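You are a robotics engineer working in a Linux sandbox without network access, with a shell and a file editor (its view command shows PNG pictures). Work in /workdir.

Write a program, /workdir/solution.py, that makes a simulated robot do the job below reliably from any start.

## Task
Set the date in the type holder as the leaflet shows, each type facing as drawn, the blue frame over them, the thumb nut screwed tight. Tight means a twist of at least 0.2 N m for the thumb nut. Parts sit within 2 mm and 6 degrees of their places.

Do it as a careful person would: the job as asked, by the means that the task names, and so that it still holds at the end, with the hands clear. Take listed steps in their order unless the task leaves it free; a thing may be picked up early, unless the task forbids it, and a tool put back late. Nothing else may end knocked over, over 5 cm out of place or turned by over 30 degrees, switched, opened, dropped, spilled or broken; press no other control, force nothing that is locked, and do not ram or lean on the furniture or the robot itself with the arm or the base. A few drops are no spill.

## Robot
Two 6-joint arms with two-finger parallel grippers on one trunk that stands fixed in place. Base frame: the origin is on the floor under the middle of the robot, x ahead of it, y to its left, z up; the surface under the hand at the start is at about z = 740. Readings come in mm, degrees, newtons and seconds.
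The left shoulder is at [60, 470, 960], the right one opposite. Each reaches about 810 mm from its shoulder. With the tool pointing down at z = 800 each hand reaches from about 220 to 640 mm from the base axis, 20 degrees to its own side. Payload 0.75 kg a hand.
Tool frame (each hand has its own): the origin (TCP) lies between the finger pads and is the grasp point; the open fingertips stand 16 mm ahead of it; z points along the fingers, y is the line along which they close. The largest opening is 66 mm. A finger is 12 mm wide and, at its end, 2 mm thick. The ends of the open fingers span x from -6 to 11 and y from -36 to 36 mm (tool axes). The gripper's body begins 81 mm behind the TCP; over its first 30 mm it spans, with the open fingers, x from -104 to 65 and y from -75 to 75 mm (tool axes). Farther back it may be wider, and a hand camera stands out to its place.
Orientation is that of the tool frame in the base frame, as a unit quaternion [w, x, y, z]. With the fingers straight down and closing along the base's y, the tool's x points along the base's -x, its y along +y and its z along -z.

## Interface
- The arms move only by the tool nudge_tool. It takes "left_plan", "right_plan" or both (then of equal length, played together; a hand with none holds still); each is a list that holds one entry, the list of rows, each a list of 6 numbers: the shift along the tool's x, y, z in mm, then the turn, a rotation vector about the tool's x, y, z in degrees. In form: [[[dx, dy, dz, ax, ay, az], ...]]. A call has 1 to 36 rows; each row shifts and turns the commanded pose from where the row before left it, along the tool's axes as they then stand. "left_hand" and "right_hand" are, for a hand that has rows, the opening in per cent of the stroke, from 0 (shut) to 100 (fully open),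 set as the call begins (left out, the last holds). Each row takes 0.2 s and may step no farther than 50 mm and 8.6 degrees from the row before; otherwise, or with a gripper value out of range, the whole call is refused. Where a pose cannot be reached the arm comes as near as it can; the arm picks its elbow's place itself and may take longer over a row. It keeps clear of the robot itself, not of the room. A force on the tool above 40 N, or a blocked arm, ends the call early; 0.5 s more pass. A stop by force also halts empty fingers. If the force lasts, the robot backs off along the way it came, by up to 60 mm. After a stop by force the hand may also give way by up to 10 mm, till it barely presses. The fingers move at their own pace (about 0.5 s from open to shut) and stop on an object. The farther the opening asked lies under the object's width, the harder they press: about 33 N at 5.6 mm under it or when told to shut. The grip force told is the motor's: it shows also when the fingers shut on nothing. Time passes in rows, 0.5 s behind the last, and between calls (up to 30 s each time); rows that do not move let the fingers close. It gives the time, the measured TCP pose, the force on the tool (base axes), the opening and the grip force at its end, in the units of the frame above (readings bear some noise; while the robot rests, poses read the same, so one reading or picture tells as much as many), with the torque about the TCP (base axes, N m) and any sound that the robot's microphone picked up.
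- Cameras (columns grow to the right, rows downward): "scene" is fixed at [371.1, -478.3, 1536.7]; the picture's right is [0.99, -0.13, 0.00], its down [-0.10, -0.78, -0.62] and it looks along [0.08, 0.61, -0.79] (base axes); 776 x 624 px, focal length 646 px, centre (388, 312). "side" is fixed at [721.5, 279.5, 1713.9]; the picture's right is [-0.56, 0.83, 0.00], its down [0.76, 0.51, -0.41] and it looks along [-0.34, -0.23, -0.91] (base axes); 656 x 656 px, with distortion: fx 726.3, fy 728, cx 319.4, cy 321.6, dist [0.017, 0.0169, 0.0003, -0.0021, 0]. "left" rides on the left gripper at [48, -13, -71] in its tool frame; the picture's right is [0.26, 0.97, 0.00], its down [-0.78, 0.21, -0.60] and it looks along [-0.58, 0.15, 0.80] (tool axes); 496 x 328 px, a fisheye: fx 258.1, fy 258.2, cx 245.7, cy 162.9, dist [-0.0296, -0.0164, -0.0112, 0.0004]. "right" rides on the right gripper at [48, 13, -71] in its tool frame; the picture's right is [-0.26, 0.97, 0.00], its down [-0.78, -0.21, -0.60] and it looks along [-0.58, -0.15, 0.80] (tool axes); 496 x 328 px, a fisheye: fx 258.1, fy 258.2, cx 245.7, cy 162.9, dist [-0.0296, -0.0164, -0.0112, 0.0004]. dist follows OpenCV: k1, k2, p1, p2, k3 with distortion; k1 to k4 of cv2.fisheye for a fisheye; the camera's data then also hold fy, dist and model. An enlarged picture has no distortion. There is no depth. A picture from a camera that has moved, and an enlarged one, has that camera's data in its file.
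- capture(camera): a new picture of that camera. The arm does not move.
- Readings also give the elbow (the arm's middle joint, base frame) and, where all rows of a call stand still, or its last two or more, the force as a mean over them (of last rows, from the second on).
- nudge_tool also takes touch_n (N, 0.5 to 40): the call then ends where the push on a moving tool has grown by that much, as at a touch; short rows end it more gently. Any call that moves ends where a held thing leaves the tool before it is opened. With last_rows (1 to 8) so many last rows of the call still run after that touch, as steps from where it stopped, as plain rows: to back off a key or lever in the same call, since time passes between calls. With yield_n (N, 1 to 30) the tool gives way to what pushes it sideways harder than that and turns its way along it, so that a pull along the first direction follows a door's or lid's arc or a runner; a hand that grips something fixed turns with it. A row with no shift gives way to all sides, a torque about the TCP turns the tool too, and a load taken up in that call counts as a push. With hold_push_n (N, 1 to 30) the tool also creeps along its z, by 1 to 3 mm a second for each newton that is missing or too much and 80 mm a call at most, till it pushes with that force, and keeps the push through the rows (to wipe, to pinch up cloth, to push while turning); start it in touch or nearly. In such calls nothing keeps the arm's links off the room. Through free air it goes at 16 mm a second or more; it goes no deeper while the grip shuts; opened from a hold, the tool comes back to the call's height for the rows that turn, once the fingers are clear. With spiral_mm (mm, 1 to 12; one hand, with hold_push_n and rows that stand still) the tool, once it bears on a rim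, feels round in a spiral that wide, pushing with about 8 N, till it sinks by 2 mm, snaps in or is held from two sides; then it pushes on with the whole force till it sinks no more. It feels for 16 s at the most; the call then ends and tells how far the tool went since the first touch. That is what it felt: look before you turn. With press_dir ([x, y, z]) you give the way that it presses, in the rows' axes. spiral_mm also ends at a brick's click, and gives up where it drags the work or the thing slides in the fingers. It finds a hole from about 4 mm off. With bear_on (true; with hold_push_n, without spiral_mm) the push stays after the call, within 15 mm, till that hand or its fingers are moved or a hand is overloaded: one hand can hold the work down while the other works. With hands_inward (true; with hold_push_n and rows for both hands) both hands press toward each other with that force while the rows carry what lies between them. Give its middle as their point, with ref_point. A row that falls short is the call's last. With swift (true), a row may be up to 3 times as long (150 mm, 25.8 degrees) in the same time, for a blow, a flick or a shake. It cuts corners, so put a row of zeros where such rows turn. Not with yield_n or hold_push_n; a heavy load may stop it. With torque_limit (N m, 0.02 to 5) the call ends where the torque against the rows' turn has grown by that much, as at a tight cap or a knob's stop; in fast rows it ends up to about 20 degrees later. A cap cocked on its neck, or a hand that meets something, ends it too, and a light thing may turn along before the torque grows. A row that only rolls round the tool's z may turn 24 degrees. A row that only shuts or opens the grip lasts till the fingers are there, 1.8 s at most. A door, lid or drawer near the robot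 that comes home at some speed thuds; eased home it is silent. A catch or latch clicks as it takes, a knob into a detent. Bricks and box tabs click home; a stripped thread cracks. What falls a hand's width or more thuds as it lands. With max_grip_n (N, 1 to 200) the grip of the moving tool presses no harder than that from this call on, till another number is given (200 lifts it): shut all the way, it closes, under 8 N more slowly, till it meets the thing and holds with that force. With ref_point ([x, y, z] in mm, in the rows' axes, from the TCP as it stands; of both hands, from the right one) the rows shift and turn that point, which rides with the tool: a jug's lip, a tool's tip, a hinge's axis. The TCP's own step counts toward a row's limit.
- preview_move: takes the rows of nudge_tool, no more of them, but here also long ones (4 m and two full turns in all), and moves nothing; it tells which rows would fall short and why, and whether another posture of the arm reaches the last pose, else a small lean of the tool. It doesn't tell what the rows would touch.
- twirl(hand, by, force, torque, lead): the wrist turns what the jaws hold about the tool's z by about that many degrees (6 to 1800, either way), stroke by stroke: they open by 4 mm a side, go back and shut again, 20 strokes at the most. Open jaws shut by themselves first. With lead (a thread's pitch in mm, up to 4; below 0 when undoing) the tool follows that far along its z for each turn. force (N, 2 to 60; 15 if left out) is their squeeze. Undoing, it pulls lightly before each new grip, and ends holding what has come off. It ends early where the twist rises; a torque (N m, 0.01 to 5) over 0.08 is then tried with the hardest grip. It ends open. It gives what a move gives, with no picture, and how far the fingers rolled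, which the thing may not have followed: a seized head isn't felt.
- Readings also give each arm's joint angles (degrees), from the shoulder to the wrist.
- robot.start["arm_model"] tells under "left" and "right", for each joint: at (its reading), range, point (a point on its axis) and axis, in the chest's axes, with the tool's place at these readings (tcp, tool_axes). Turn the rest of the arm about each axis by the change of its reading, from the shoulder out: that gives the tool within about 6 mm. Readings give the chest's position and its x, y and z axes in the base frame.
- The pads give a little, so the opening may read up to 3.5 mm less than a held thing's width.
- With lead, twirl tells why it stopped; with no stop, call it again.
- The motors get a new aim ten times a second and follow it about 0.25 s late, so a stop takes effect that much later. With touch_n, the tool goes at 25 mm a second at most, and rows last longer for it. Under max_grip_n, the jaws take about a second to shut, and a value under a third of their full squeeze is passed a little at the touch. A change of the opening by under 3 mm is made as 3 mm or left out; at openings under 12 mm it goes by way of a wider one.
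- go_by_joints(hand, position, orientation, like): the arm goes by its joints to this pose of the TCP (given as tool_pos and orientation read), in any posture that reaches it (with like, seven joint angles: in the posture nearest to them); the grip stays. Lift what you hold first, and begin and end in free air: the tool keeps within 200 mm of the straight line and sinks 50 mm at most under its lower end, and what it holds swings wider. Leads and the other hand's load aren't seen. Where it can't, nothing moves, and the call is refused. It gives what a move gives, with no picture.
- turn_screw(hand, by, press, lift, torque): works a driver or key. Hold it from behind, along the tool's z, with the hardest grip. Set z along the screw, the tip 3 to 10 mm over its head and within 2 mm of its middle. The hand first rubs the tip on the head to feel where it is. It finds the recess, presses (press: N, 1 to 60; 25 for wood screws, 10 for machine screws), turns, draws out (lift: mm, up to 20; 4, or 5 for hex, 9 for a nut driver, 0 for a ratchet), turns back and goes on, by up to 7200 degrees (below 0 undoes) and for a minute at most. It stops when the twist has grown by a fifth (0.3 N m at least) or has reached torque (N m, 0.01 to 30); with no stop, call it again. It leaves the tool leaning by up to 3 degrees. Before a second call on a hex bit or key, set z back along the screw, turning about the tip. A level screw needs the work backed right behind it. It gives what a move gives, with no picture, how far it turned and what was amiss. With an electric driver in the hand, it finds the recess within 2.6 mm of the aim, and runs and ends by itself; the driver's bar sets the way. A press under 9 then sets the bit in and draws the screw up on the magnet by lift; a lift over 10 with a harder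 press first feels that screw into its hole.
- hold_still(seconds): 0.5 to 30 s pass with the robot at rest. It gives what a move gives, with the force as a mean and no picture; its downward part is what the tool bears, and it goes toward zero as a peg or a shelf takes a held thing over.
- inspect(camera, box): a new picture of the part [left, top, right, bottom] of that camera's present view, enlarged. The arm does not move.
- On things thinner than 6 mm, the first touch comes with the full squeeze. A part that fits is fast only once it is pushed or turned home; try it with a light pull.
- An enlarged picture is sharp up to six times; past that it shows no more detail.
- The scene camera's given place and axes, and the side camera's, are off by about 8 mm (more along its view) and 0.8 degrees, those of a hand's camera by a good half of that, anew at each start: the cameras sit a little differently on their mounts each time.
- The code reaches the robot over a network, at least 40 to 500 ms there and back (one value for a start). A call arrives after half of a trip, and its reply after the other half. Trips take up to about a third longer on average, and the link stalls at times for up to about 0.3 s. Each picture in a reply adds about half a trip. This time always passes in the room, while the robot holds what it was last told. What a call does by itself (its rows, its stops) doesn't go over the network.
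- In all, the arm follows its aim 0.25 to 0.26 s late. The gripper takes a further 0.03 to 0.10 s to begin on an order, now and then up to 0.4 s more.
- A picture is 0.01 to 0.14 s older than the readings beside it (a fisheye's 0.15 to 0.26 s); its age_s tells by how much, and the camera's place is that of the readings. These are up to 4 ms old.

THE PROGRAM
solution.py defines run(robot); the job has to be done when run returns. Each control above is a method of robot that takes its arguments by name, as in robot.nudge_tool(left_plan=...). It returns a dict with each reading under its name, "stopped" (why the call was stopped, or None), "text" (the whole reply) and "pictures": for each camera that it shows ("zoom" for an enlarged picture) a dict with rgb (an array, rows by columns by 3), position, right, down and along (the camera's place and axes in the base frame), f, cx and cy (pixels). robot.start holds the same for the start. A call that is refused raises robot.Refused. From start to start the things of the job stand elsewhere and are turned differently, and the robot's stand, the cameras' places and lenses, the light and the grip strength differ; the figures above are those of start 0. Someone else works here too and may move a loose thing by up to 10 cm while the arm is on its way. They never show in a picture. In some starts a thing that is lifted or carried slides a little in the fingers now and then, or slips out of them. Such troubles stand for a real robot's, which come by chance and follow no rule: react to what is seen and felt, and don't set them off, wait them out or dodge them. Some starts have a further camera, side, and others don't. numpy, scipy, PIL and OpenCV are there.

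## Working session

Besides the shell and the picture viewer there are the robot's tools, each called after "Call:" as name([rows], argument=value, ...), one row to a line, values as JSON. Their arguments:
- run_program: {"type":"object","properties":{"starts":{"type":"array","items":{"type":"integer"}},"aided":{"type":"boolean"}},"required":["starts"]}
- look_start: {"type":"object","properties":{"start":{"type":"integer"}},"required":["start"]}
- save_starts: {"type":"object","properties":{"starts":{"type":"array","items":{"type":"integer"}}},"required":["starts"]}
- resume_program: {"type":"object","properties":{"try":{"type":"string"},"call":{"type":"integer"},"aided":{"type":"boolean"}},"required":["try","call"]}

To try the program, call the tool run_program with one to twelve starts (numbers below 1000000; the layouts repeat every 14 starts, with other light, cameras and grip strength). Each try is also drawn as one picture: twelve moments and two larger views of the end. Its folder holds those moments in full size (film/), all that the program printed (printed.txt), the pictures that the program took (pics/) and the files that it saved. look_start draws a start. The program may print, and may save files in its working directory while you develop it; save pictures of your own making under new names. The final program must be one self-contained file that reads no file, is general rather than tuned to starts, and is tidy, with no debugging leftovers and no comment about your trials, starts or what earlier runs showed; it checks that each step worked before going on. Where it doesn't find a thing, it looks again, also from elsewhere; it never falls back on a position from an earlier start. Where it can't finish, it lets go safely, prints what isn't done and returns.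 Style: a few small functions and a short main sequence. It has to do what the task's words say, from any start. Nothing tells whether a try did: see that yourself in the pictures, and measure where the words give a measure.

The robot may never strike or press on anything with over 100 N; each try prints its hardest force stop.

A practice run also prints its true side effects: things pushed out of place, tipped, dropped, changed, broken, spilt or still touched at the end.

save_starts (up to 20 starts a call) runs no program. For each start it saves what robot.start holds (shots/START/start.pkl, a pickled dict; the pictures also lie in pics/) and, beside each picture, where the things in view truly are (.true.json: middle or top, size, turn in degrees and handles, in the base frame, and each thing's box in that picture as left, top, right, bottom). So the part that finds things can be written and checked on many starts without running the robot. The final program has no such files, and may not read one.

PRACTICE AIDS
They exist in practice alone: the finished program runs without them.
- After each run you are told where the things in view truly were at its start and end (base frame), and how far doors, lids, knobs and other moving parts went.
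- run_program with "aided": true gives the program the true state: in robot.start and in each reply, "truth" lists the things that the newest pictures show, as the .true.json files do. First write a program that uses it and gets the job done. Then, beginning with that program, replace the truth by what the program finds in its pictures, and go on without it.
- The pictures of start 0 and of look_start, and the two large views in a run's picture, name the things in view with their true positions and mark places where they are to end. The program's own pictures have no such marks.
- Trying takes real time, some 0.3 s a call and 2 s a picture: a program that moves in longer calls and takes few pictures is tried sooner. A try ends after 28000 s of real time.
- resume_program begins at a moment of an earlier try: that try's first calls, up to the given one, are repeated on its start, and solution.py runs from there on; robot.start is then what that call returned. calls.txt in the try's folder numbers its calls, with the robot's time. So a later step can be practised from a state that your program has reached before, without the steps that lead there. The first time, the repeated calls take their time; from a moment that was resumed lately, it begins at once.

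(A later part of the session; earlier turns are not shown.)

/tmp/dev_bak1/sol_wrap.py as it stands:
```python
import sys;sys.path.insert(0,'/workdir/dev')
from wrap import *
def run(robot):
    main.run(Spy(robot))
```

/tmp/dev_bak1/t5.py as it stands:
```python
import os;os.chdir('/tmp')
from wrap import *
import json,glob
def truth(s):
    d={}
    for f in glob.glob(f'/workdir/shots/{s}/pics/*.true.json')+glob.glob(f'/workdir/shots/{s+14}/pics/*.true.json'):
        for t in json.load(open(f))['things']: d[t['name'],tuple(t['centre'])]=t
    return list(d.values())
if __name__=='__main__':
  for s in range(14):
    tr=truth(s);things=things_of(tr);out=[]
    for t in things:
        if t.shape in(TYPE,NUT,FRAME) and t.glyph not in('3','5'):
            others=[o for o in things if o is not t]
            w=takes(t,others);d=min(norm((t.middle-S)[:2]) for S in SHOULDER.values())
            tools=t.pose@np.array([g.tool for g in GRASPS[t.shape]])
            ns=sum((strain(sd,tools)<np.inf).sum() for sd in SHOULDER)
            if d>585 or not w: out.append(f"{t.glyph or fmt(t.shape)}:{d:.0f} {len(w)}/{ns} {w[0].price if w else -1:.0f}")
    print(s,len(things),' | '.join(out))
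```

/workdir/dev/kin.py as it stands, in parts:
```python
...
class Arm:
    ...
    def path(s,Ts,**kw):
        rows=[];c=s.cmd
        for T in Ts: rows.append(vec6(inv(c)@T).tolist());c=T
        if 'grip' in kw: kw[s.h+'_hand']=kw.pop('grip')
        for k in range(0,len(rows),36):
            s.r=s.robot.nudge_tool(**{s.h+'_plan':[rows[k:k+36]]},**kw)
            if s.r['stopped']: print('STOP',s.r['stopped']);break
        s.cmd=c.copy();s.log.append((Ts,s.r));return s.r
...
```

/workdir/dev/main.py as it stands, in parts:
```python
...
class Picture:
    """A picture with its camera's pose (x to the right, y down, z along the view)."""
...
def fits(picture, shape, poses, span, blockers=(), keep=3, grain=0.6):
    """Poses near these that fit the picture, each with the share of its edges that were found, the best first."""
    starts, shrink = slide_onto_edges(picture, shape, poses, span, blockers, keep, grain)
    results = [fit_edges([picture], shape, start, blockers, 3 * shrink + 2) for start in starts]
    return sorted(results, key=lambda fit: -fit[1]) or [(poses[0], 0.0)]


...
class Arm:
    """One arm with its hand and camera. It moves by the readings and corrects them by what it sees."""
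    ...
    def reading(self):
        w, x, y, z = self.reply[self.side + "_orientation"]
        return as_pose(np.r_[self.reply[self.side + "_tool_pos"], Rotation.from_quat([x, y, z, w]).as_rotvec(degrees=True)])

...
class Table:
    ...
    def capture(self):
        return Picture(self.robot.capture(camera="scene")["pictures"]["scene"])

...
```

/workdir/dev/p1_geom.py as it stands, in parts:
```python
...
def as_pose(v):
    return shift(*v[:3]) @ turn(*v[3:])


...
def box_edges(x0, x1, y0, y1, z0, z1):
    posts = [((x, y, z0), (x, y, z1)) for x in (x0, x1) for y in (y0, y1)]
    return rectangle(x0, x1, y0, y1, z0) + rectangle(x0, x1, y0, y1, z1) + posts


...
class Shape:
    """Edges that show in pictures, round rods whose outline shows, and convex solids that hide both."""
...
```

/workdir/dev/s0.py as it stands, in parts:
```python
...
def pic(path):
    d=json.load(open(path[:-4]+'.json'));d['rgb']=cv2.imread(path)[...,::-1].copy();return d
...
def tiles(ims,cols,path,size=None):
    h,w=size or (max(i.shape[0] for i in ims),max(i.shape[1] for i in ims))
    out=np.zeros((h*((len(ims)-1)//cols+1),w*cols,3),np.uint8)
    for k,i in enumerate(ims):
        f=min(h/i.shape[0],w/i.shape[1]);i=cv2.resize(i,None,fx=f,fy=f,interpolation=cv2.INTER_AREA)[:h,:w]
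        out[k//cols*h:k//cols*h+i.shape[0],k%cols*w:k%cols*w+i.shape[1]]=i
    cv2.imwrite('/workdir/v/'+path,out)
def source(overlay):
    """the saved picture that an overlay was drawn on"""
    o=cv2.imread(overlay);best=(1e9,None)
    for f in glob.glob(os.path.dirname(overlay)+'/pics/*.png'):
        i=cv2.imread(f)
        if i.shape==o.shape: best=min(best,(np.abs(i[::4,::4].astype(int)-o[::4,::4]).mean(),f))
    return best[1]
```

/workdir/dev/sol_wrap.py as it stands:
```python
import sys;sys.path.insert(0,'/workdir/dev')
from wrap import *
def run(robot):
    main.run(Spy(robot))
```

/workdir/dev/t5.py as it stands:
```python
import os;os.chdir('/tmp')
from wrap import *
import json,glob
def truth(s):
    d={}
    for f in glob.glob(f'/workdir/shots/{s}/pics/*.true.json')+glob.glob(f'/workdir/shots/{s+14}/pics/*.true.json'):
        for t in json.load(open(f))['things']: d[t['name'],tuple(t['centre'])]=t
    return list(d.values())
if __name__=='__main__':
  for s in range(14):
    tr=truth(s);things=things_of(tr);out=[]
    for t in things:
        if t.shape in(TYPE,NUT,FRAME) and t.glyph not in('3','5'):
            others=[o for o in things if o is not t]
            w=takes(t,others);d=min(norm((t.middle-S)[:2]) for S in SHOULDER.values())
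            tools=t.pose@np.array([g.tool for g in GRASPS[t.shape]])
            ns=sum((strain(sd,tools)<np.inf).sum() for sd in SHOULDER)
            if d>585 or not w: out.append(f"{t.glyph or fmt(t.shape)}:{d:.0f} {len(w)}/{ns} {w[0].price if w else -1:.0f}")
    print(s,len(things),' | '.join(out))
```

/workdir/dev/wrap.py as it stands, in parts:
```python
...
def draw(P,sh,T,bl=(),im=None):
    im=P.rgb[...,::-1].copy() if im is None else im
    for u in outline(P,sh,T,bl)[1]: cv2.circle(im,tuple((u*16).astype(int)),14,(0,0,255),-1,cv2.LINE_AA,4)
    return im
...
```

```bash
cd /workdir; cat > solution.py <<'EOF'
import sys;sys.path.insert(0,'/workdir/dev')
from wrap import *
def show(robot,tag,r):
    c=robot.capture(camera='scene');t=c['truth'];t=t['things'] if isinstance(t,dict) else t
    print(tag,np.array(r['left_tool_pos']),'F',np.array(r['left_contact_force']),r['left_finger_gap'],[l for l in r['text'].split('\n') if not l.startswith(('left','right_','chest'))],[ (x['centre'],x['yaw'],x.get('tilt')) for x in t if x['name'] in('blue clamp frame','type holder')])
def run(robot):
    a=Arm.__new__(Arm);a.side='left';a.reply=robot.start
    show(robot,'start',robot.start)
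    d=(-a.reading[2,:3]).tolist()
    r=robot.nudge_tool(left_plan=[[[0.0]*6]*5],hold_push_n=8,spiral_mm=4,press_dir=d);show(robot,'spiral',r)
    r=robot.nudge_tool(left_plan=[[[0.0]*6]*15],hold_push_n=8,yield_n=2,press_dir=d);show(robot,'push',r)
    r=robot.nudge_tool(left_plan=[[[0.0]*6]*3]);show(robot,'rest',r)
EOF
```

```text
(no output)
```

Call:
resume_program(try="029_start44", call=402, aided=true)

```text
start 44: the program ran to its end; ended at 746 s after 7 calls; force stops 0; side effects: date frame is still touched; picture: runs/030_start44/film.png
truly, at the start (base frame, mm): type holder middle [425.0, 73.0, 761.0], turned 32.0 degrees; figure one type middle [602.0, 17.0, 755.0], turned -12.0 degrees; letter kay type middle [410.0, -174.0, 755.0], turned -169.0 degrees; figure two type middle [674.0, -309.0, 755.0], turned 83.0 degrees; figure seven type middle [515.0, -122.0, 755.0], turned 102.0 degrees; figure two type middle [318.0, -144.0, 755.0], turned -2.0 degrees; blue clamp frame middle [605.0, 285.0, 758.0], turned -91.0 degrees; thumb nut middle [467.0, 247.0, 746.0], turned -150.0 degrees; figure five type middle [476.0, -176.0, 763.0], turned -90.0 degrees; frame rest middle [605.0, 285.0, 748.0], turned -91.0 degrees; type board middle [505.0, -245.0, 744.0], turned -90.0 degrees; figure three type middle [534.0, -245.0, 763.0], turned -90.0 degrees
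truly, at the end (base frame, mm): type holder middle [397.0, 78.0, 761.0], turned 33.0 degrees; figure one type middle [423.0, 95.0, 767.0], turned 33.0 degrees; letter kay type middle [387.0, 71.0, 767.0], turned 33.0 degrees; figure two type middle [461.0, 119.0, 767.0], turned 33.0 degrees; figure seven type middle [446.0, 109.0, 767.0], turned 33.0 degrees; figure two type middle [408.0, 84.0, 767.0], turned 33.0 degrees; blue clamp frame middle [424.0, 95.0, 770.0], turned -147.0 degrees; thumb nut middle [467.0, 247.0, 746.0], turned -150.0 degrees; frame rest middle [605.0, 285.0, 748.0], turned -91.0 degrees; figure five type middle [476.0, -176.0, 763.0], turned -90.0 degrees; type board middle [505.0, -245.0, 744.0], turned -90.0 degrees; figure three type middle [534.0, -245.0, 763.0], turned -90.0 degrees; date type leaflet middle [783.0, 5.0, 873.0], turned -94.0 degrees; blue dosing cup middle [515.0, 520.0, 758.0], turned -90.0 degrees; steel hopper middle [625.0, 500.0, 786.0], turned -90.0 degrees
start [425.8 105.9 792.9] F [-5.3  5.2  4.7] 41.3 ['time_s: 733.5'] [([397.0, 78.0, 761.0], 33.0, 0), ([423.0, 97.0, 782.0], -147.0, 8)]
spiral [426.5 103.2 779.8] F [ 5.6 -4.2  2.5] 41.3 ['time_s: 739.0', 'the left tool went since the first touch: [0.9, -2.4, -13.0]', 'stopped in row 5 (left hand): it sank and bears again, or is held from two sides; the commanded pose is now the measured one'] [([397.0, 78.0, 761.0], 33.0, 0), ([424.0, 95.0, 770.0], -147.0, 6)]
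push [427.4 102.8 779.8] F [-3.2  3.3  9.5] 41.3 ['time_s: 743.3'] [([397.0, 78.0, 761.0], 33.0, 0), ([424.0, 95.0, 770.0], -147.0, 6)]
rest [427.4 102.8 779.7] F [-2.8  3.5 10. ] 41.3 ['time_s: 745.2'] [([397.0, 78.0, 761.0], 33.0, 0), ([424.0, 95.0, 770.0], -147.0, 6)]
```

```bash
cd /workdir/dev; cp sol_wrap.py ../solution.py; cat > u4.py <<'EOF'
import os;os.chdir('/tmp/w')
from s0 import *
# the empty rest, for its blocks
import glob
L=[l for d in ('029_start46','024_start20','024_start29') for l in [(d,x) for x in open(f'/workdir/runs/{d}/log.txt')] if 'examine' in l[1] and 'REST' in l[1]]
ims=[]
def rest(bx,t,w,h):
    blocks=[(s*bx-t/2,s*bx+t/2,-w/2,w/2,h,16) for s in(1,-1)]
    return Shape(box_edges(-80,80,-30,30,0,h)+sum((box_edges(*b) for b in blocks),[]),[box(-80,80,-30,30,0,h)]+[box(*b) for b in blocks],2)
data=[]
for d,l in L:
    w=l.split();print(d,l.strip())
    if 'None None' in l: continue
    P=Picture(pic(source(f'/workdir/runs/{d}/o{int(w[2]):03d}_examine.jpg')));T=as_pose(np.array(l.split('[')[-1].split(']')[0].split(),float));data.append((P,T))
best=[]
for bx in (60,62.5,65,67.5,70):
  for t in (8,10,12):
    for wd in (36,40,44):
      for h in (3,4,6):
        S=rest(bx,t,wd,h);best.append((np.mean([fits(P,S,[T],12)[0][1] for P,T in data[:3]]),bx,t,wd,h))
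best.sort(reverse=True);print(best[:6]);S=rest(*best[0][1:])
tiles([draw(P,S,fits(P,S,[T],12)[0][0]) for P,T in data[:3]],3,'a.png',(400,500))
EOF
timeout 550 python3 u4.py
```

```text
029_start46 [272] examine 105 REST (0.00 0.00) None None
029_start46 [273] examine 106 REST (0.58 0.56) None [504.3 239.3 726.5   0.6   0.1 120.5]
029_start46 [301] examine 111 REST (0.00 0.00) None None
029_start46 [302] examine 112 REST (0.58 0.56) None [504.2 238.8 727.    0.6   0.2 120.4]
024_start20 [297] examine 107 REST (0.70 0.70) None [416.7 414.3 699.4   7.7  -2.4  81.1]
024_start29 [404] examine 131 REST (0.58 0.56) None [489.6 303.6 731.6  -0.1   1.3  93. ]
024_start29 [405] examine 132 REST (0.00 0.00) None None
024_start29 [442] examine 138 REST (0.57 0.57) None [489.2 294.8 733.2   0.4  -2.7  94.4]
024_start29 [443] examine 139 REST (0.00 0.00) None None
024_start29 [518] examine 165 REST (0.58 0.56) None [489.5 303.7 731.7  -0.1   1.3  93. ]
024_start29 [519] examine 166 REST (0.00 0.00) None None
024_start29 [532] examine 172 REST (0.58 0.56) None [483.8 311.  741.2   0.2  -0.2  93.6]
024_start29 [533] examine 173 REST (0.00 0.00) None None
[(np.float64(0.8278343461442054), 70, 12, 36, 4), (np.float64(0.8180535213284642), 70, 12, 40, 4), (np.float64(0.7948783610755443), 70, 12, 36, 3), (np.float64(0.781207908024845), 70, 12, 44, 4), (np.float64(0.7776978815966306), 70, 10, 36, 3), (np.float64(0.777199847299103), 70, 12, 40, 3)]
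```

View /workdir/v/a.png

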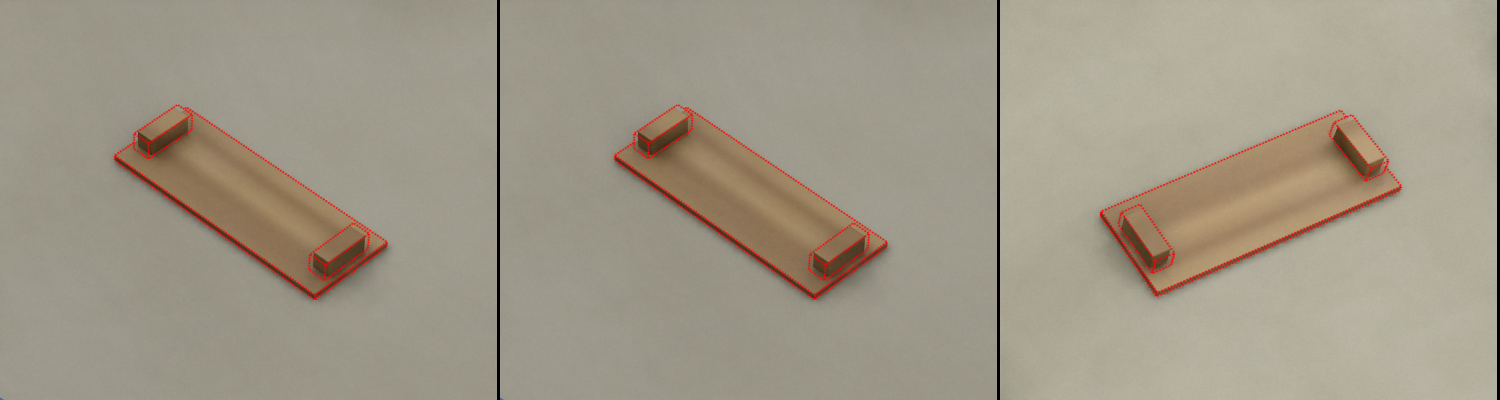

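```bash
cd /workdir/dev; wc -l p[0-9]_*.py; cat p1_geom.py p2_vision.py
```

```text
  303 p1_geom.py
  215 p2_vision.py
  238 p3_arm.py
  190 p4_survey.py
  166 p5_plan.py
  211 p6_work.py
  103 p7_main.py
 1426 total
"""Sets the date 27.12 K in the type holder, lays the blue frame over it and tightens the thumb nut.

Lengths are in mm and angles in degrees; poses are 4 x 4 matrices in the base frame. The fixed cameras
find the parts roughly. Each grasp and each fit is steered by the hand's camera, which matches the
parts' edges to the shapes below. Parts that lie badly or far away are first set down in a better place.
"""
import contextlib
import functools
import itertools
from typing import NamedTuple

import cv2
import numpy as np
from scipy.spatial import ConvexHull
from scipy.spatial.transform import Rotation

TABLE, REACH_Y = 740.0, 440.0  # the table's height; how far to each side the job's things are put
UP = np.array([0.0, 0.0, 1.0])
# The leaflet's types in the order of its steps: the glyph and its pocket's place along the holder.
DATE = (("2", 44.5), ("7", 26.0), ("1", -1.05), ("2", -19.6), ("K", -44.6))
POCKET_FLOOR, FRAME_SEAT, NUT_SEAT, NUT_START, STUD_TOP, STUD_X = 12.0, 25.0, 30.0, 37.7, 41.3, 88.0
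PITCH, TIGHT = 1.25, 0.33  # the stud's thread; the twist in N m that the nut is given


class Failed(Exception):
    """A step did not work; the message says which."""


# ---------------------------------------------------------------- poses

def turn(x=0.0, y=0.0, z=0.0):
    T = np.eye(4)
    T[:3, :3] = Rotation.from_rotvec([x, y, z], degrees=True).as_matrix()
    return T


def shift(x=0.0, y=0.0, z=0.0):
    T = np.eye(4)
    T[:3, 3] = x, y, z
    return T


def as_pose(v):
    return shift(*v[:3]) @ turn(*v[3:])


def as_vector(T):
    return np.r_[T[:3, 3], Rotation.from_matrix(T[:3, :3]).as_rotvec(degrees=True)]


def carry(T, points):
    """Points (n x 3) moved by a pose, or by each of many poses."""
    return np.asarray(points, float) @ np.swapaxes(T[..., :3, :3], -1, -2) + T[..., None, :3, 3]


def placed(T, point):
    """The pose T with its origin put at a point."""
    return shift(*(point - T[:3, 3])) @ T


def about(point, rotation):
    """A turn about a point."""
    return shift(*point) @ rotation @ shift(*-point)


def swing(a, b):
    """The shortest turn that takes direction a to direction b."""
    axis = np.cross(a, b)
    return turn(*unit(axis) * np.degrees(np.arctan2(norm(axis), np.dot(a, b))))


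def apart(A, B):
    """The distance and the angle between two poses."""
    v = as_vector(inv(A) @ B)
    return norm(v[:3]), norm(v[3:])


def norm(v):
    return np.linalg.norm(v, axis=-1)


def unit(v):
    return v / (norm(v)[..., None] + 1e-12)


inv = np.linalg.inv


# ---------------------------------------------------------------- shapes of the things

def line(*points):
    return list(zip(points, points[1:]))


def rectangle(x0, x1, y0, y1, z):
    return line((x0, y0, z), (x1, y0, z), (x1, y1, z), (x0, y1, z), (x0, y0, z))


def box_edges(x0, x1, y0, y1, z0, z1):
    posts = [((x, y, z0), (x, y, z1)) for x in (x0, x1) for y in (y0, y1)]
    return rectangle(x0, x1, y0, y1, z0) + rectangle(x0, x1, y0, y1, z1) + posts


def box(x0, x1, y0, y1, z0, z1):
    return np.array(list(itertools.product((x0, x1), (y0, y1), (z0, z1))), float)


def arc(x, y, radius, start=0, end=360, steps=16):
    angles = np.radians(np.linspace(start, end, steps + 1))
    return list(zip(x + radius * np.cos(angles), y + radius * np.sin(angles)))


def ring(x, z, radius, steps=16):
    return [(u, v, z) for u, v in arc(x, 0, radius, steps=steps)]


def along(edges, spacing):
    """Points along straight edges, and the edges' directions there."""
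    points, ways = [], []
    for a, b in np.array(edges, float):
        n = max(1, round(norm(b - a) / spacing))
        points += [a + (b - a) * (k + 0.5) / n for k in range(n)]
        ways += [unit(b - a)] * n
    return np.array(points), np.array(ways)


class Shape:
    """Edges that show in pictures, round rods whose outline shows, and convex solids that hide both."""

    def __init__(self, edges, solids, spacing, rods=(), twins=(np.eye(4),)):
        self.points, self.ways = along(edges, spacing)
        self.edges, self.spacing, self.rods, self.twins = np.array(edges, float), spacing, rods, twins
        self.solids = [np.array(s, float) for s in solids]
        self.faces = [np.unique(ConvexHull(s).equations.round(5), axis=0) for s in self.solids]
        self.corners = np.vstack(self.solids)
        self.low, self.high = self.corners.min(0), self.corners.max(0)
        self.middle, self.radius = (self.low + self.high) / 2, norm(self.high - self.low) / 2
        struts = {tuple(sorted(map(tuple, s[list(pair)]))) for s in self.solids for face in ConvexHull(s).simplices
                  for pair in itertools.combinations(face, 2)}
        self.skin = np.unique(np.vstack([self.corners, along(list(struts), 14 if self.radius < 200 else 100)[0]]), axis=0)

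    def distance(self, points):
        """Roughly how far points lie outside the solids."""
        return np.min([(points @ faces[:, :3].T + faces[:, 3]).max(-1) for faces in self.faces], axis=0)

    def hides(self, points, eye):
        hidden = np.zeros(len(points), bool)
        for faces in self.faces:
            start = points @ faces[:, :3].T + faces[:, 3] + 0.25
            slope = (eye - points) @ faces[:, :3].T + 1e-9
            enter = np.where(slope < 0, -start / slope, 0).max(1)
            leave = np.where(slope > 0, -start / slope, 1).min(1)
            hidden |= np.maximum(enter, 0) < np.minimum(leave, 1)
        return hidden

    def seen_from(self, eye):
        """Points on the edges that show from a place, and the edges' directions there."""
        points, ways = self.points, self.ways
        for a, b, radius in self.rods:
            a, b = np.array(a, float), np.array(b, float)
            side = unit(np.cross(b - a, eye - a)) * radius
            p, w = along([(a + side, b + side), (a - side, b - side)], self.spacing)
            points, ways = np.vstack([points, p]), np.vstack([ways, w])
        shown = ~self.hides(points, eye)
        return points[shown], ways[shown]


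def holder_shape():
    """The handle points along -x and the front, with the label, faces -y."""
    dot = (10.3, 14.55, -8.9, -4.2, 20.9, 40.6)
    edges = box_edges(*dot) + box_edges(-104, 104, -24.1, 24.1, 0, 24.5)[8:] + rectangle(-104, 104, -24.1, 24.1, 0)
    solids = [box(*dot), box(-104, 104, -24.1, 24.1, 0, POCKET_FLOOR), box(-169, -112, -7, 7, 5, 20)]
    for s in (1, -1):
        edges += rectangle(72.4 * s, 104 * s, -24.1, 24.1, 24.5)
        edges += [((-72.4, y * s, 21), (72.4, y * s, 21)) for y in (16, 24.1)]
        solids += [box(72.4 * s, 104 * s, -24.1, 24.1, 0, 24.5), box(-72.4, 72.4, 16 * s, 24.1 * s, 0, 21)]
    for x0, x1 in ((-71, -54.4), (-34.85, -29.35), (8.7, 16.2), (54.3, 71)):
        edges += rectangle(x0, x1, -14.55, 14.55, 20.9)
        solids.append(box(x0, x1, -14.55, 14.55, 0, 20.9))
    edges += line(*ring(STUD_X, STUD_TOP, 3.1, 10)) + line(*ring(-STUD_X, 36.2, 2.1, 8))
    solids += [box(85.5, 90.5, -2.5, 2.5, 24, 41), box(-90.5, -85.5, -2.5, 2.5, 24, 35)]
    rods = [((STUD_X, 0, 26), (STUD_X, 0, 39), 4), ((-STUD_X, 0, 26), (-STUD_X, 0, 32), 4),
            ((-120, 0, 12.7), (-160, 0, 12.7), 10.55)]
    return Shape(edges, solids, 2.5, rods)


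def type_shape():
    foot, head = (-8, 8, -14, 14, 0, 12.7), (-7.85, 7.85, -9.95, 9.95, 12.7, 28.9)
    return Shape(box_edges(*foot) + box_edges(*head)[4:], [box(*foot), box(*head[:4], 12, 28.9)], 1.5)


def frame_shape():
    edges = []
    for z, s in itertools.product((0, 5), (1, -1)):
        edges += [((-98, 21 * s, z), (98, 21 * s, z)), ((104 * s, -15, z), (104 * s, 15, z)),
                  ((-55, 11.1 * s, z), (55, 11.1 * s, z)), ((55 * s, -11.1, z), (55 * s, 11.1, z))]
    edges += line(*ring(STUD_X, 5, 4.6, 12)) + line(*ring(-STUD_X, 5, 4.6, 12))
    solids = [b for s in (1, -1) for b in (box(55 * s, 104 * s, -21, 21, 0, 5), box(-104, 104, 11.1 * s, 21 * s, 0, 5))]
    return Shape(edges, solids, 2.5, twins=(np.eye(4), turn(z=180)))


def nut_shape():
    angles = np.radians(np.arange(0, 361, 5))
    radii, edges = 14 - 1.3 * np.abs(np.cos(6 * angles)) ** 1.5, []
    for rim, face in ((1, 0), (11, 12)):
        edges += line(*[(r * np.cos(a), r * np.sin(a), rim) for r, a in zip(radii, angles)]) + line(*ring(0, face, 4.25, 20))
    twins = [turn(z=z) for z in range(0, 360, 30)]
    return Shape(edges, [ring(0, 0, 12.9, 12) + ring(0, 12, 12.9, 12)], 1.2, [((0, 0, 2), (0, 0, 10), 13.8)], twins)


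def slab_shape(length, width, height):
    """A wooden block. Its solid is a little lower, as the fingertips may come down to it."""
    x, y = length / 2, width / 2
    return Shape(box_edges(-x, x, -y, y, 0, height), [box(-x, x, -y, y, -6, height - 2.5)], 4)


def leaflet_shape():
    """A sheet that leans back over its foot; its front faces -y."""
    sheet = [(-210, -96.5, 1), (210, -96.5, 1), (210, 56.5, 265), (-210, 56.5, 265)]
    return Shape(line(*sheet, sheet[0]), [sheet + [(-210, 96.5, 0), (210, 96.5, 0)]], 6)


@functools.cache
def finger_shape(gap):
    """Both fingers in the tool's frame, with the edges of their outline as the hand's camera sees it."""
    edges, solids = [], []
    for s in (1, -1):
        def at(x, y, z):
            return x, s * (gap / 2 + y), z
        edges += line(at(-16.9, 3.86, -24), at(-3, 0, 16), at(6.95, 0, 16)) + line(at(6.95, 1.76, 16), at(13.05, 15.05, -14))
        solids.append([at(-3, 0, 16), at(6.95, 0, 16), at(-3, 1.76, 16), at(6.95, 1.76, 16),
                       at(-23, 5.5, -42), at(30, 5.5, -42), at(-13, 27.5, -42), at(18.8, 27.5, -42)])
    return Shape(edges, solids, 1.0)


@functools.cache
def hand_shape(gap):
    """The fingers, their carriers, the camera and the gripper's body."""
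    carriers = [box(-32, 32, s * gap / 2, s * (gap / 2 + 44), -81, -42) for s in (1, -1)]
    body = [box(28, 70, -36, 36, -110, -62), box(-108, 60, -78, 78, -200, -78)]
    return Shape([((0, 0, 0), (0, 0, 1))], finger_shape(gap).solids + carriers + body, 1.0)


HOLDER, TYPE, FRAME, NUT = holder_shape(), type_shape(), frame_shape(), nut_shape()
BOARD, REST, LEAFLET = slab_shape(180, 110, 8), slab_shape(160, 60, 16), leaflet_shape()

# The middle lines of the mirrored glyphs on a type's face.
GLYPHS = {
    "1": [[(3, 4), (-0.8, 7), (-0.8, -7)]],
    "2": [arc(0, 3.3, 4, 10, 215) + [(4.1, -7.1), (-4.1, -7.1)]],
    "3": [arc(0, 3.6, 3.5, 30, 270) + arc(0, -3.3, 3.8, 90, 325)],
    "5": [[(-4, 7.1), (3.3, 7.1)] + arc(0.3, -2.8, 4.3, 40, 320)],
    "7": [[(4, 7.1), (-4.4, 7.1), (1, -6.9)]],
    "K": [[(3.9, 7), (3.9, -7.1)], [(3.9, -1.6), (-4.4, 6.8)], [(0.8, 1), (-4.4, -7.1)]],
}


class Thing:
    def __init__(self, shape, pose, glyph=None, camera=None):
        self.shape, self.pose, self.glyph, self.camera = shape, pose, glyph, camera

    @property
    def middle(self):
        return carry(self.pose, [self.shape.middle])[0]

    def hides(self, points, eye):
        back = inv(self.pose)
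        return self.shape.hides(carry(back, points), carry(back, [eye])[0])


class Step(NamedTuple):
    name: str
    shape: Shape
    glyph: str
    seat: np.ndarray  # the part's pose in the holder's frame; the nut's where the thread begins


STEPS = [Step("type " + glyph, TYPE, glyph, shift(x, 0, POCKET_FLOOR)) for glyph, x in DATE]
STEPS += [Step("frame", FRAME, None, shift(z=FRAME_SEAT)), Step("thumb nut", NUT, None, shift(STUD_X, 0, NUT_START))]
STAND = Thing(Shape([((0, 0, 0), (0, 0, 1))], [box(-300, 208, -700, 700, 0, 840)], 1.0), np.eye(4))  # the robot's own


@functools.cache
def assembly(done):
    """The holder with the parts of that many steps in it."""
    parts = [(HOLDER, np.eye(4))] + [(step.shape, step.seat) for step in STEPS[:done]]
    edges = np.vstack([carry(pose, shape.edges) for shape, pose in parts])
    return Shape(edges, [carry(pose, solid) for shape, pose in parts for solid in shape.solids], 2.0, HOLDER.rods)


def clearance(shape, poses, things, floor=TABLE):
    """Roughly how far a shape at each of these poses stays from the things and above the floor, up to 30 mm."""
    least = np.minimum(carry(poses, shape.corners)[..., 2].min(1) - floor + 2.5, 30)
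    for thing in [STAND, *things]:
        relative = inv(thing.pose) @ poses
        near = shape.distance(carry(inv(relative), [thing.shape.middle])[:, 0]) < thing.shape.radius + least
        if near.any():
            ours = thing.shape.distance(carry(relative[near], shape.skin)).min(1)
            theirs = shape.distance(carry(inv(relative[near]), thing.shape.skin)).min(1)
            least[near] = np.min([least[near], ours, theirs], axis=0)
    return least


# ---------------------------------------------------------------- pictures

class Picture:
    """A picture with its camera's pose (x to the right, y down, z along the view)."""

    def __init__(self, data, pose=None):
        self.rgb, self.f = data["rgb"], float(data["f"])
        self.focal = np.array([self.f, data.get("fy", self.f)])
        self.centre = np.array([data["cx"], data["cy"]]) - 0.5
        self.size = np.array(self.rgb.shape[1::-1])
        self.fisheye, self.dist = data.get("model") == "fisheye", np.array(data.get("dist", np.zeros(5)), float)
        if pose is None:
            axes = Rotation.from_matrix(np.array([data["right"], data["down"], data["along"]]).T)
            pose = as_pose(np.r_[data["position"], axes.as_rotvec(degrees=True)])
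        self.pose = pose
        self.tone = cv2.GaussianBlur(np.sqrt(self.rgb.astype(np.float32) * 255), (0, 0), 0.8)

    @property
    def eye(self):
        return self.pose[:3, 3]

    def pixels(self, points):
        X = (points - self.eye) @ self.pose[:3, :3]
        side, k = norm(X[..., :2]) + 1e-9, self.dist
        if self.fisheye:
            a = np.minimum(np.arctan2(side, X[..., 2]), 1.3)
            r = a * (1 + k[0] * a ** 2 + k[1] * a ** 4 + k[2] * a ** 6 + k[3] * a ** 8)
        else:
            r = np.minimum(side / np.maximum(X[..., 2], 1e-3), 5)
            r = r * (1 + k[0] * np.minimum(r, 1) ** 2 + k[1] * np.minimum(r, 1) ** 4)
        return X[..., :2] * (r / side)[..., None] * self.focal + self.centre

    def ray(self, pixel):
        way = unit(np.r_[(pixel - self.centre) / self.focal, 1])
        for _ in range(30):
            miss = (pixel - self.pixels(self.eye + self.pose[:3, :3] @ way)) / self.focal
            way = unit(way + np.r_[miss, 0] * 0.8)
        return self.pose[:3, :3] @ way

    def on_level(self, pixel, z):
        ray = self.ray(pixel)
        return self.eye + ray * (z - self.eye[2]) / min(ray[2], -1e-3)

    def shows(self, pixels, border=4):
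        return ((pixels > border) & (pixels < self.size - border - 1)).all(-1)

    def scale(self, point):
        """Pixels for each mm at a point."""
        return self.f / norm(point - self.eye)


def sample(image, pixels):
    """The image's values at an array (rows x columns x 2) of pixels."""
    pixels = pixels.astype(np.float32)
    return cv2.remap(image, pixels[..., 0], pixels[..., 1], cv2.INTER_CUBIC, borderMode=cv2.BORDER_REPLICATE)


def outline(picture, shape, pose, blockers=()):
    """The shape's edge points that should show in the picture, their pixels and the edges' normals there."""
    points, ways = shape.seen_from(carry(inv(pose), [picture.eye])[0])
    world = carry(pose, points)
    pixels = picture.pixels(world)
    tangent = picture.pixels(world + 0.1 * ways @ pose[:3, :3].T) - pixels
    keep = picture.shows(pixels) & (norm(tangent) > 0.015 * picture.scale(world))
    for thing in blockers:
        keep[keep] = ~thing.hides(world[keep], picture.eye)
    return points[keep], pixels[keep], unit(tangent[keep])[:, ::-1] * [-1, 1]


def nearest_edges(picture, pixels, normals, reach):
    """How far along each normal the picture has a clear edge (nan for none)."""
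    step = max(0.5, reach / 16)
    offsets = np.arange(-reach - step, reach + 1.5 * step, step)
    lines = pixels[:, None] + offsets[:, None] * normals[:, None]
    profile = sum(sample(picture.tone, lines + k * normals[:, None, ::-1] * [-1, 1]) for k in (-1.5, 0, 1.5)) / 3
    slope = norm(profile[:, 2:] - profile[:, :-2]) / (2 * step)
    before, peak, after, offsets = slope[:, :-2], slope[:, 1:-1], slope[:, 2:], offsets[2:-2]
    merit = np.sqrt(peak) * np.exp(-1.5 * (offsets / reach) ** 2) * ((peak >= before) & (peak > after) & (peak > 2.5))
    best = np.arange(len(pixels)), merit.argmax(1)
    fine = (before - after)[best] / (2 * np.minimum((before - 2 * peak + after)[best], -1e-6))
    return np.where(merit[best] > 0, offsets[best[1]] + step * np.clip(fine, -1, 1), np.nan)


FREE, LEVEL, PARALLEL = (30, 30, 30, 10, 10, 10), (30, 30, 30, 0.02, 0.02, 10), (30, 30, 30, 0.1, 0.1, 0.1)


def fit_edges(pictures, shape, pose, blockers=(), reach=8.0, trust=FREE):
    """Moves the shape till its edges lie on those of the pictures, searching that many pixels wide at first.

    trust tells how far the given pose may be off. Returns the pose and the share of the edges that were found.
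    """
    first, found = pose, 0.0
    for width in np.r_[np.geomspace(reach, 2.5, 6), 2.0, 2.0]:
        rows, misses, count = [], [], 0
        for picture in pictures:
            points, pixels, normals = outline(picture, shape, pose, blockers)
            if len(points) < 5:
                continue
            miss = nearest_edges(picture, pixels, normals, width)
            moved = picture.pixels(carry(pose @ NUDGES, points)) - pixels
            rows.append((moved * normals).sum(2).T[np.isfinite(miss)] / 0.01)
            misses.append(miss[np.isfinite(miss)])
            count += len(points)
        if count < 20:
            return first, 0.0
        J, miss = np.vstack(rows), np.concatenate(misses)
        stiff, step = 1 / np.square(trust), np.zeros(6)
        for _ in range(6):
            weight = 1 / (1 + ((miss - J @ step) / (0.25 * width)) ** 2)
            step = np.linalg.solve((J.T * weight) @ J + np.diag(stiff),
                                   (J.T * weight) @ miss - stiff * as_vector(inv(first) @ pose))
        pose, found = pose @ as_pose(step), np.sum(np.abs(miss - J @ step) < 1.3) / count
    return pose, found


NUDGES = np.array([as_pose(v) for v in 0.01 * np.eye(6)])


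def edge_maps(picture, shrink, pad):
    """For each of eight directions, where the shrunken picture has an edge across it."""
    small = cv2.resize(picture.tone, None, fx=1 / shrink, fy=1 / shrink, interpolation=cv2.INTER_AREA)
    gx, gy = cv2.Sobel(small, -1, 1, 0) / 8, cv2.Sobel(small, -1, 0, 1) / 8
    maps = []
    for a in np.arange(8) * np.pi / 8:
        across, slant = norm(gx * np.cos(a) + gy * np.sin(a)), norm(gy * np.cos(a) - gx * np.sin(a))
        edge = np.clip(across - 2 * slant, 0, 8).astype(np.float32)
        maps.append(np.pad(cv2.GaussianBlur(edge, (0, 0), 1.2) - cv2.GaussianBlur(edge, (0, 0), 6), pad))
    return np.array(maps)


def slide_onto_edges(picture, shape, poses, span, blockers=(), keep=3, grain=0.6):
    """Slides each pose up to span mm across the view; returns those that then match the picture's edges best."""
    middle = carry(poses[0], [shape.middle])[0]
    shrink = float(np.clip(picture.scale(middle) * grain, 1, 8))
    n = int(span * picture.scale(middle) / shrink) + 1
    maps, ranked = edge_maps(picture, shrink, n), []
    for pose in poses:
        points, pixels, normals = (a[::2] for a in outline(picture, shape, pose, blockers))
        if len(points) < 10:
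            continue
        bins = np.round(np.arctan2(normals[:, 1], normals[:, 0]) * 8 / np.pi).astype(int) % 8
        cells = np.minimum(((pixels + 0.5) / shrink).astype(int), np.array(maps.shape[:0:-1]) - 2 * n - 1)
        score = sum(maps[k, v:v + 2 * n + 1, u:u + 2 * n + 1] for k, (u, v) in zip(bins, cells))
        v, u = np.unravel_index(score.argmax(), score.shape)
        ranked.append((score[v, u] / np.sqrt(len(points)), pose, points, pixels + shrink * np.array([u - n, v - n])))
    ranked.sort(key=lambda entry: -entry[0])
    return [pose_for_pixels(picture, *entry[1:]) for entry in ranked[:keep]], shrink


def pose_for_pixels(picture, pose, points, pixels):
    """The pose near the given one that puts the points at those pixels."""
    for _ in range(3):
        now = picture.pixels(carry(pose, points))
        J = (picture.pixels(carry(pose @ NUDGES, points)) - now).reshape(6, -1).T / 0.01
        pose = pose @ as_pose(np.linalg.solve(J.T @ J + np.diag([0.01] * 3 + [5.0] * 3), J.T @ (pixels - now).ravel()))
    return pose


def fits(picture, shape, poses, span, blockers=(), keep=3, grain=0.6):
    """Poses near these that fit the picture, each with the share of its edges that were found, the best first."""
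    starts, shrink = slide_onto_edges(picture, shape, poses, span, blockers, keep, grain)
    results = [fit_edges([picture], shape, start, blockers, 3 * shrink + 2) for start in starts]
    return sorted(results, key=lambda fit: -fit[1]) or [(poses[0], 0.0)]


def locate(picture, shape, pose, span, blockers=()):
    """Finds a resting shape within about span mm and a few degrees of a pose; returns as fit_edges does."""
    anchor = [np.vstack([outline(picture, shape, pose)[0], shape.middle]).mean(0)]
    middle = carry(pose, anchor)[0]

    def change(fit):
        return np.r_[carry(fit[0], anchor)[0] - middle, as_vector(fit[0] @ inv(pose))[3:]]

    twists = range(-8, 9, 2) if shape.radius > 50 else (-10, 0, 10)
    poses = [shift(*unit(middle - picture.eye) * depth) @ about(middle, turn(z=a)) @ pose
             for depth in np.linspace(-0.7, 0.7, 5) * span for a in twists]
    found, places = fits(picture, shape, poses, span, blockers, 3 if span < 10 else 6), []
    for step in map(change, found[:] if span >= 10 else ()):  # a long slide distorts the view, so it only points the way
        place = picture.on_level(picture.pixels(middle + step[:3]), middle[2])
        if len(places) < 3 and all(norm(place - other) > 6 for other in places):
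            places.append(place)
            found.append(locate(picture, shape, shift(*place - middle) @ about(middle, turn(z=step[5])) @ pose, 9, blockers))
    return max(found, key=lambda fit: fit[1] - np.sum(np.square(change(fit) / (120, 120, 40, 25, 25, 80))))


def glyph_template(strokes):
    image = np.zeros((76, 56), np.float32)
    cv2.polylines(image, [np.round(np.array(s) * 4 + [27.5, 37.5]).astype(np.int32) for s in strokes], False, 1.0, 10)
    return cv2.GaussianBlur(image, (0, 0), 1.5)


TEMPLATES = {glyph: glyph_template(strokes) for glyph, strokes in GLYPHS.items()}


def read_glyph(picture, pose, blockers=()):
    """The glyph on a type (None if it can't be read), and its pose turned so that the glyph stands along +y."""
    x, y = np.meshgrid((np.arange(56) - 27.5) / 4, (np.arange(76) - 37.5) / 4)
    face = carry(pose, np.c_[x.ravel(), y.ravel(), np.full(x.size, 29.8)])
    pixels = picture.pixels(face)
    if unit(picture.eye - face.mean(0)) @ pose[:3, 2] < 0.3 or not picture.shows(pixels, 0).all():
        return None, pose
    shown = np.ones(x.size, bool)
    for thing in blockers:
        shown &= ~thing.hides(face, picture.eye)
    if shown.mean() < 0.7:
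        return None, pose
    dark = -sample(picture.tone[..., 0], pixels.reshape(76, 56, 2)).ravel()[shown]
    matches = sorted(((np.corrcoef(dark, template.ravel()[::way][shown])[0, 1], glyph, way)
                      for glyph, template in TEMPLATES.items() for way in (1, -1)), reverse=True)
    match, glyph, way = matches[0]
    if not match > max(0.6, matches[1][0] + 0.06):
        return None, pose
    return glyph, pose @ turn(z=90 - 90 * way)
```

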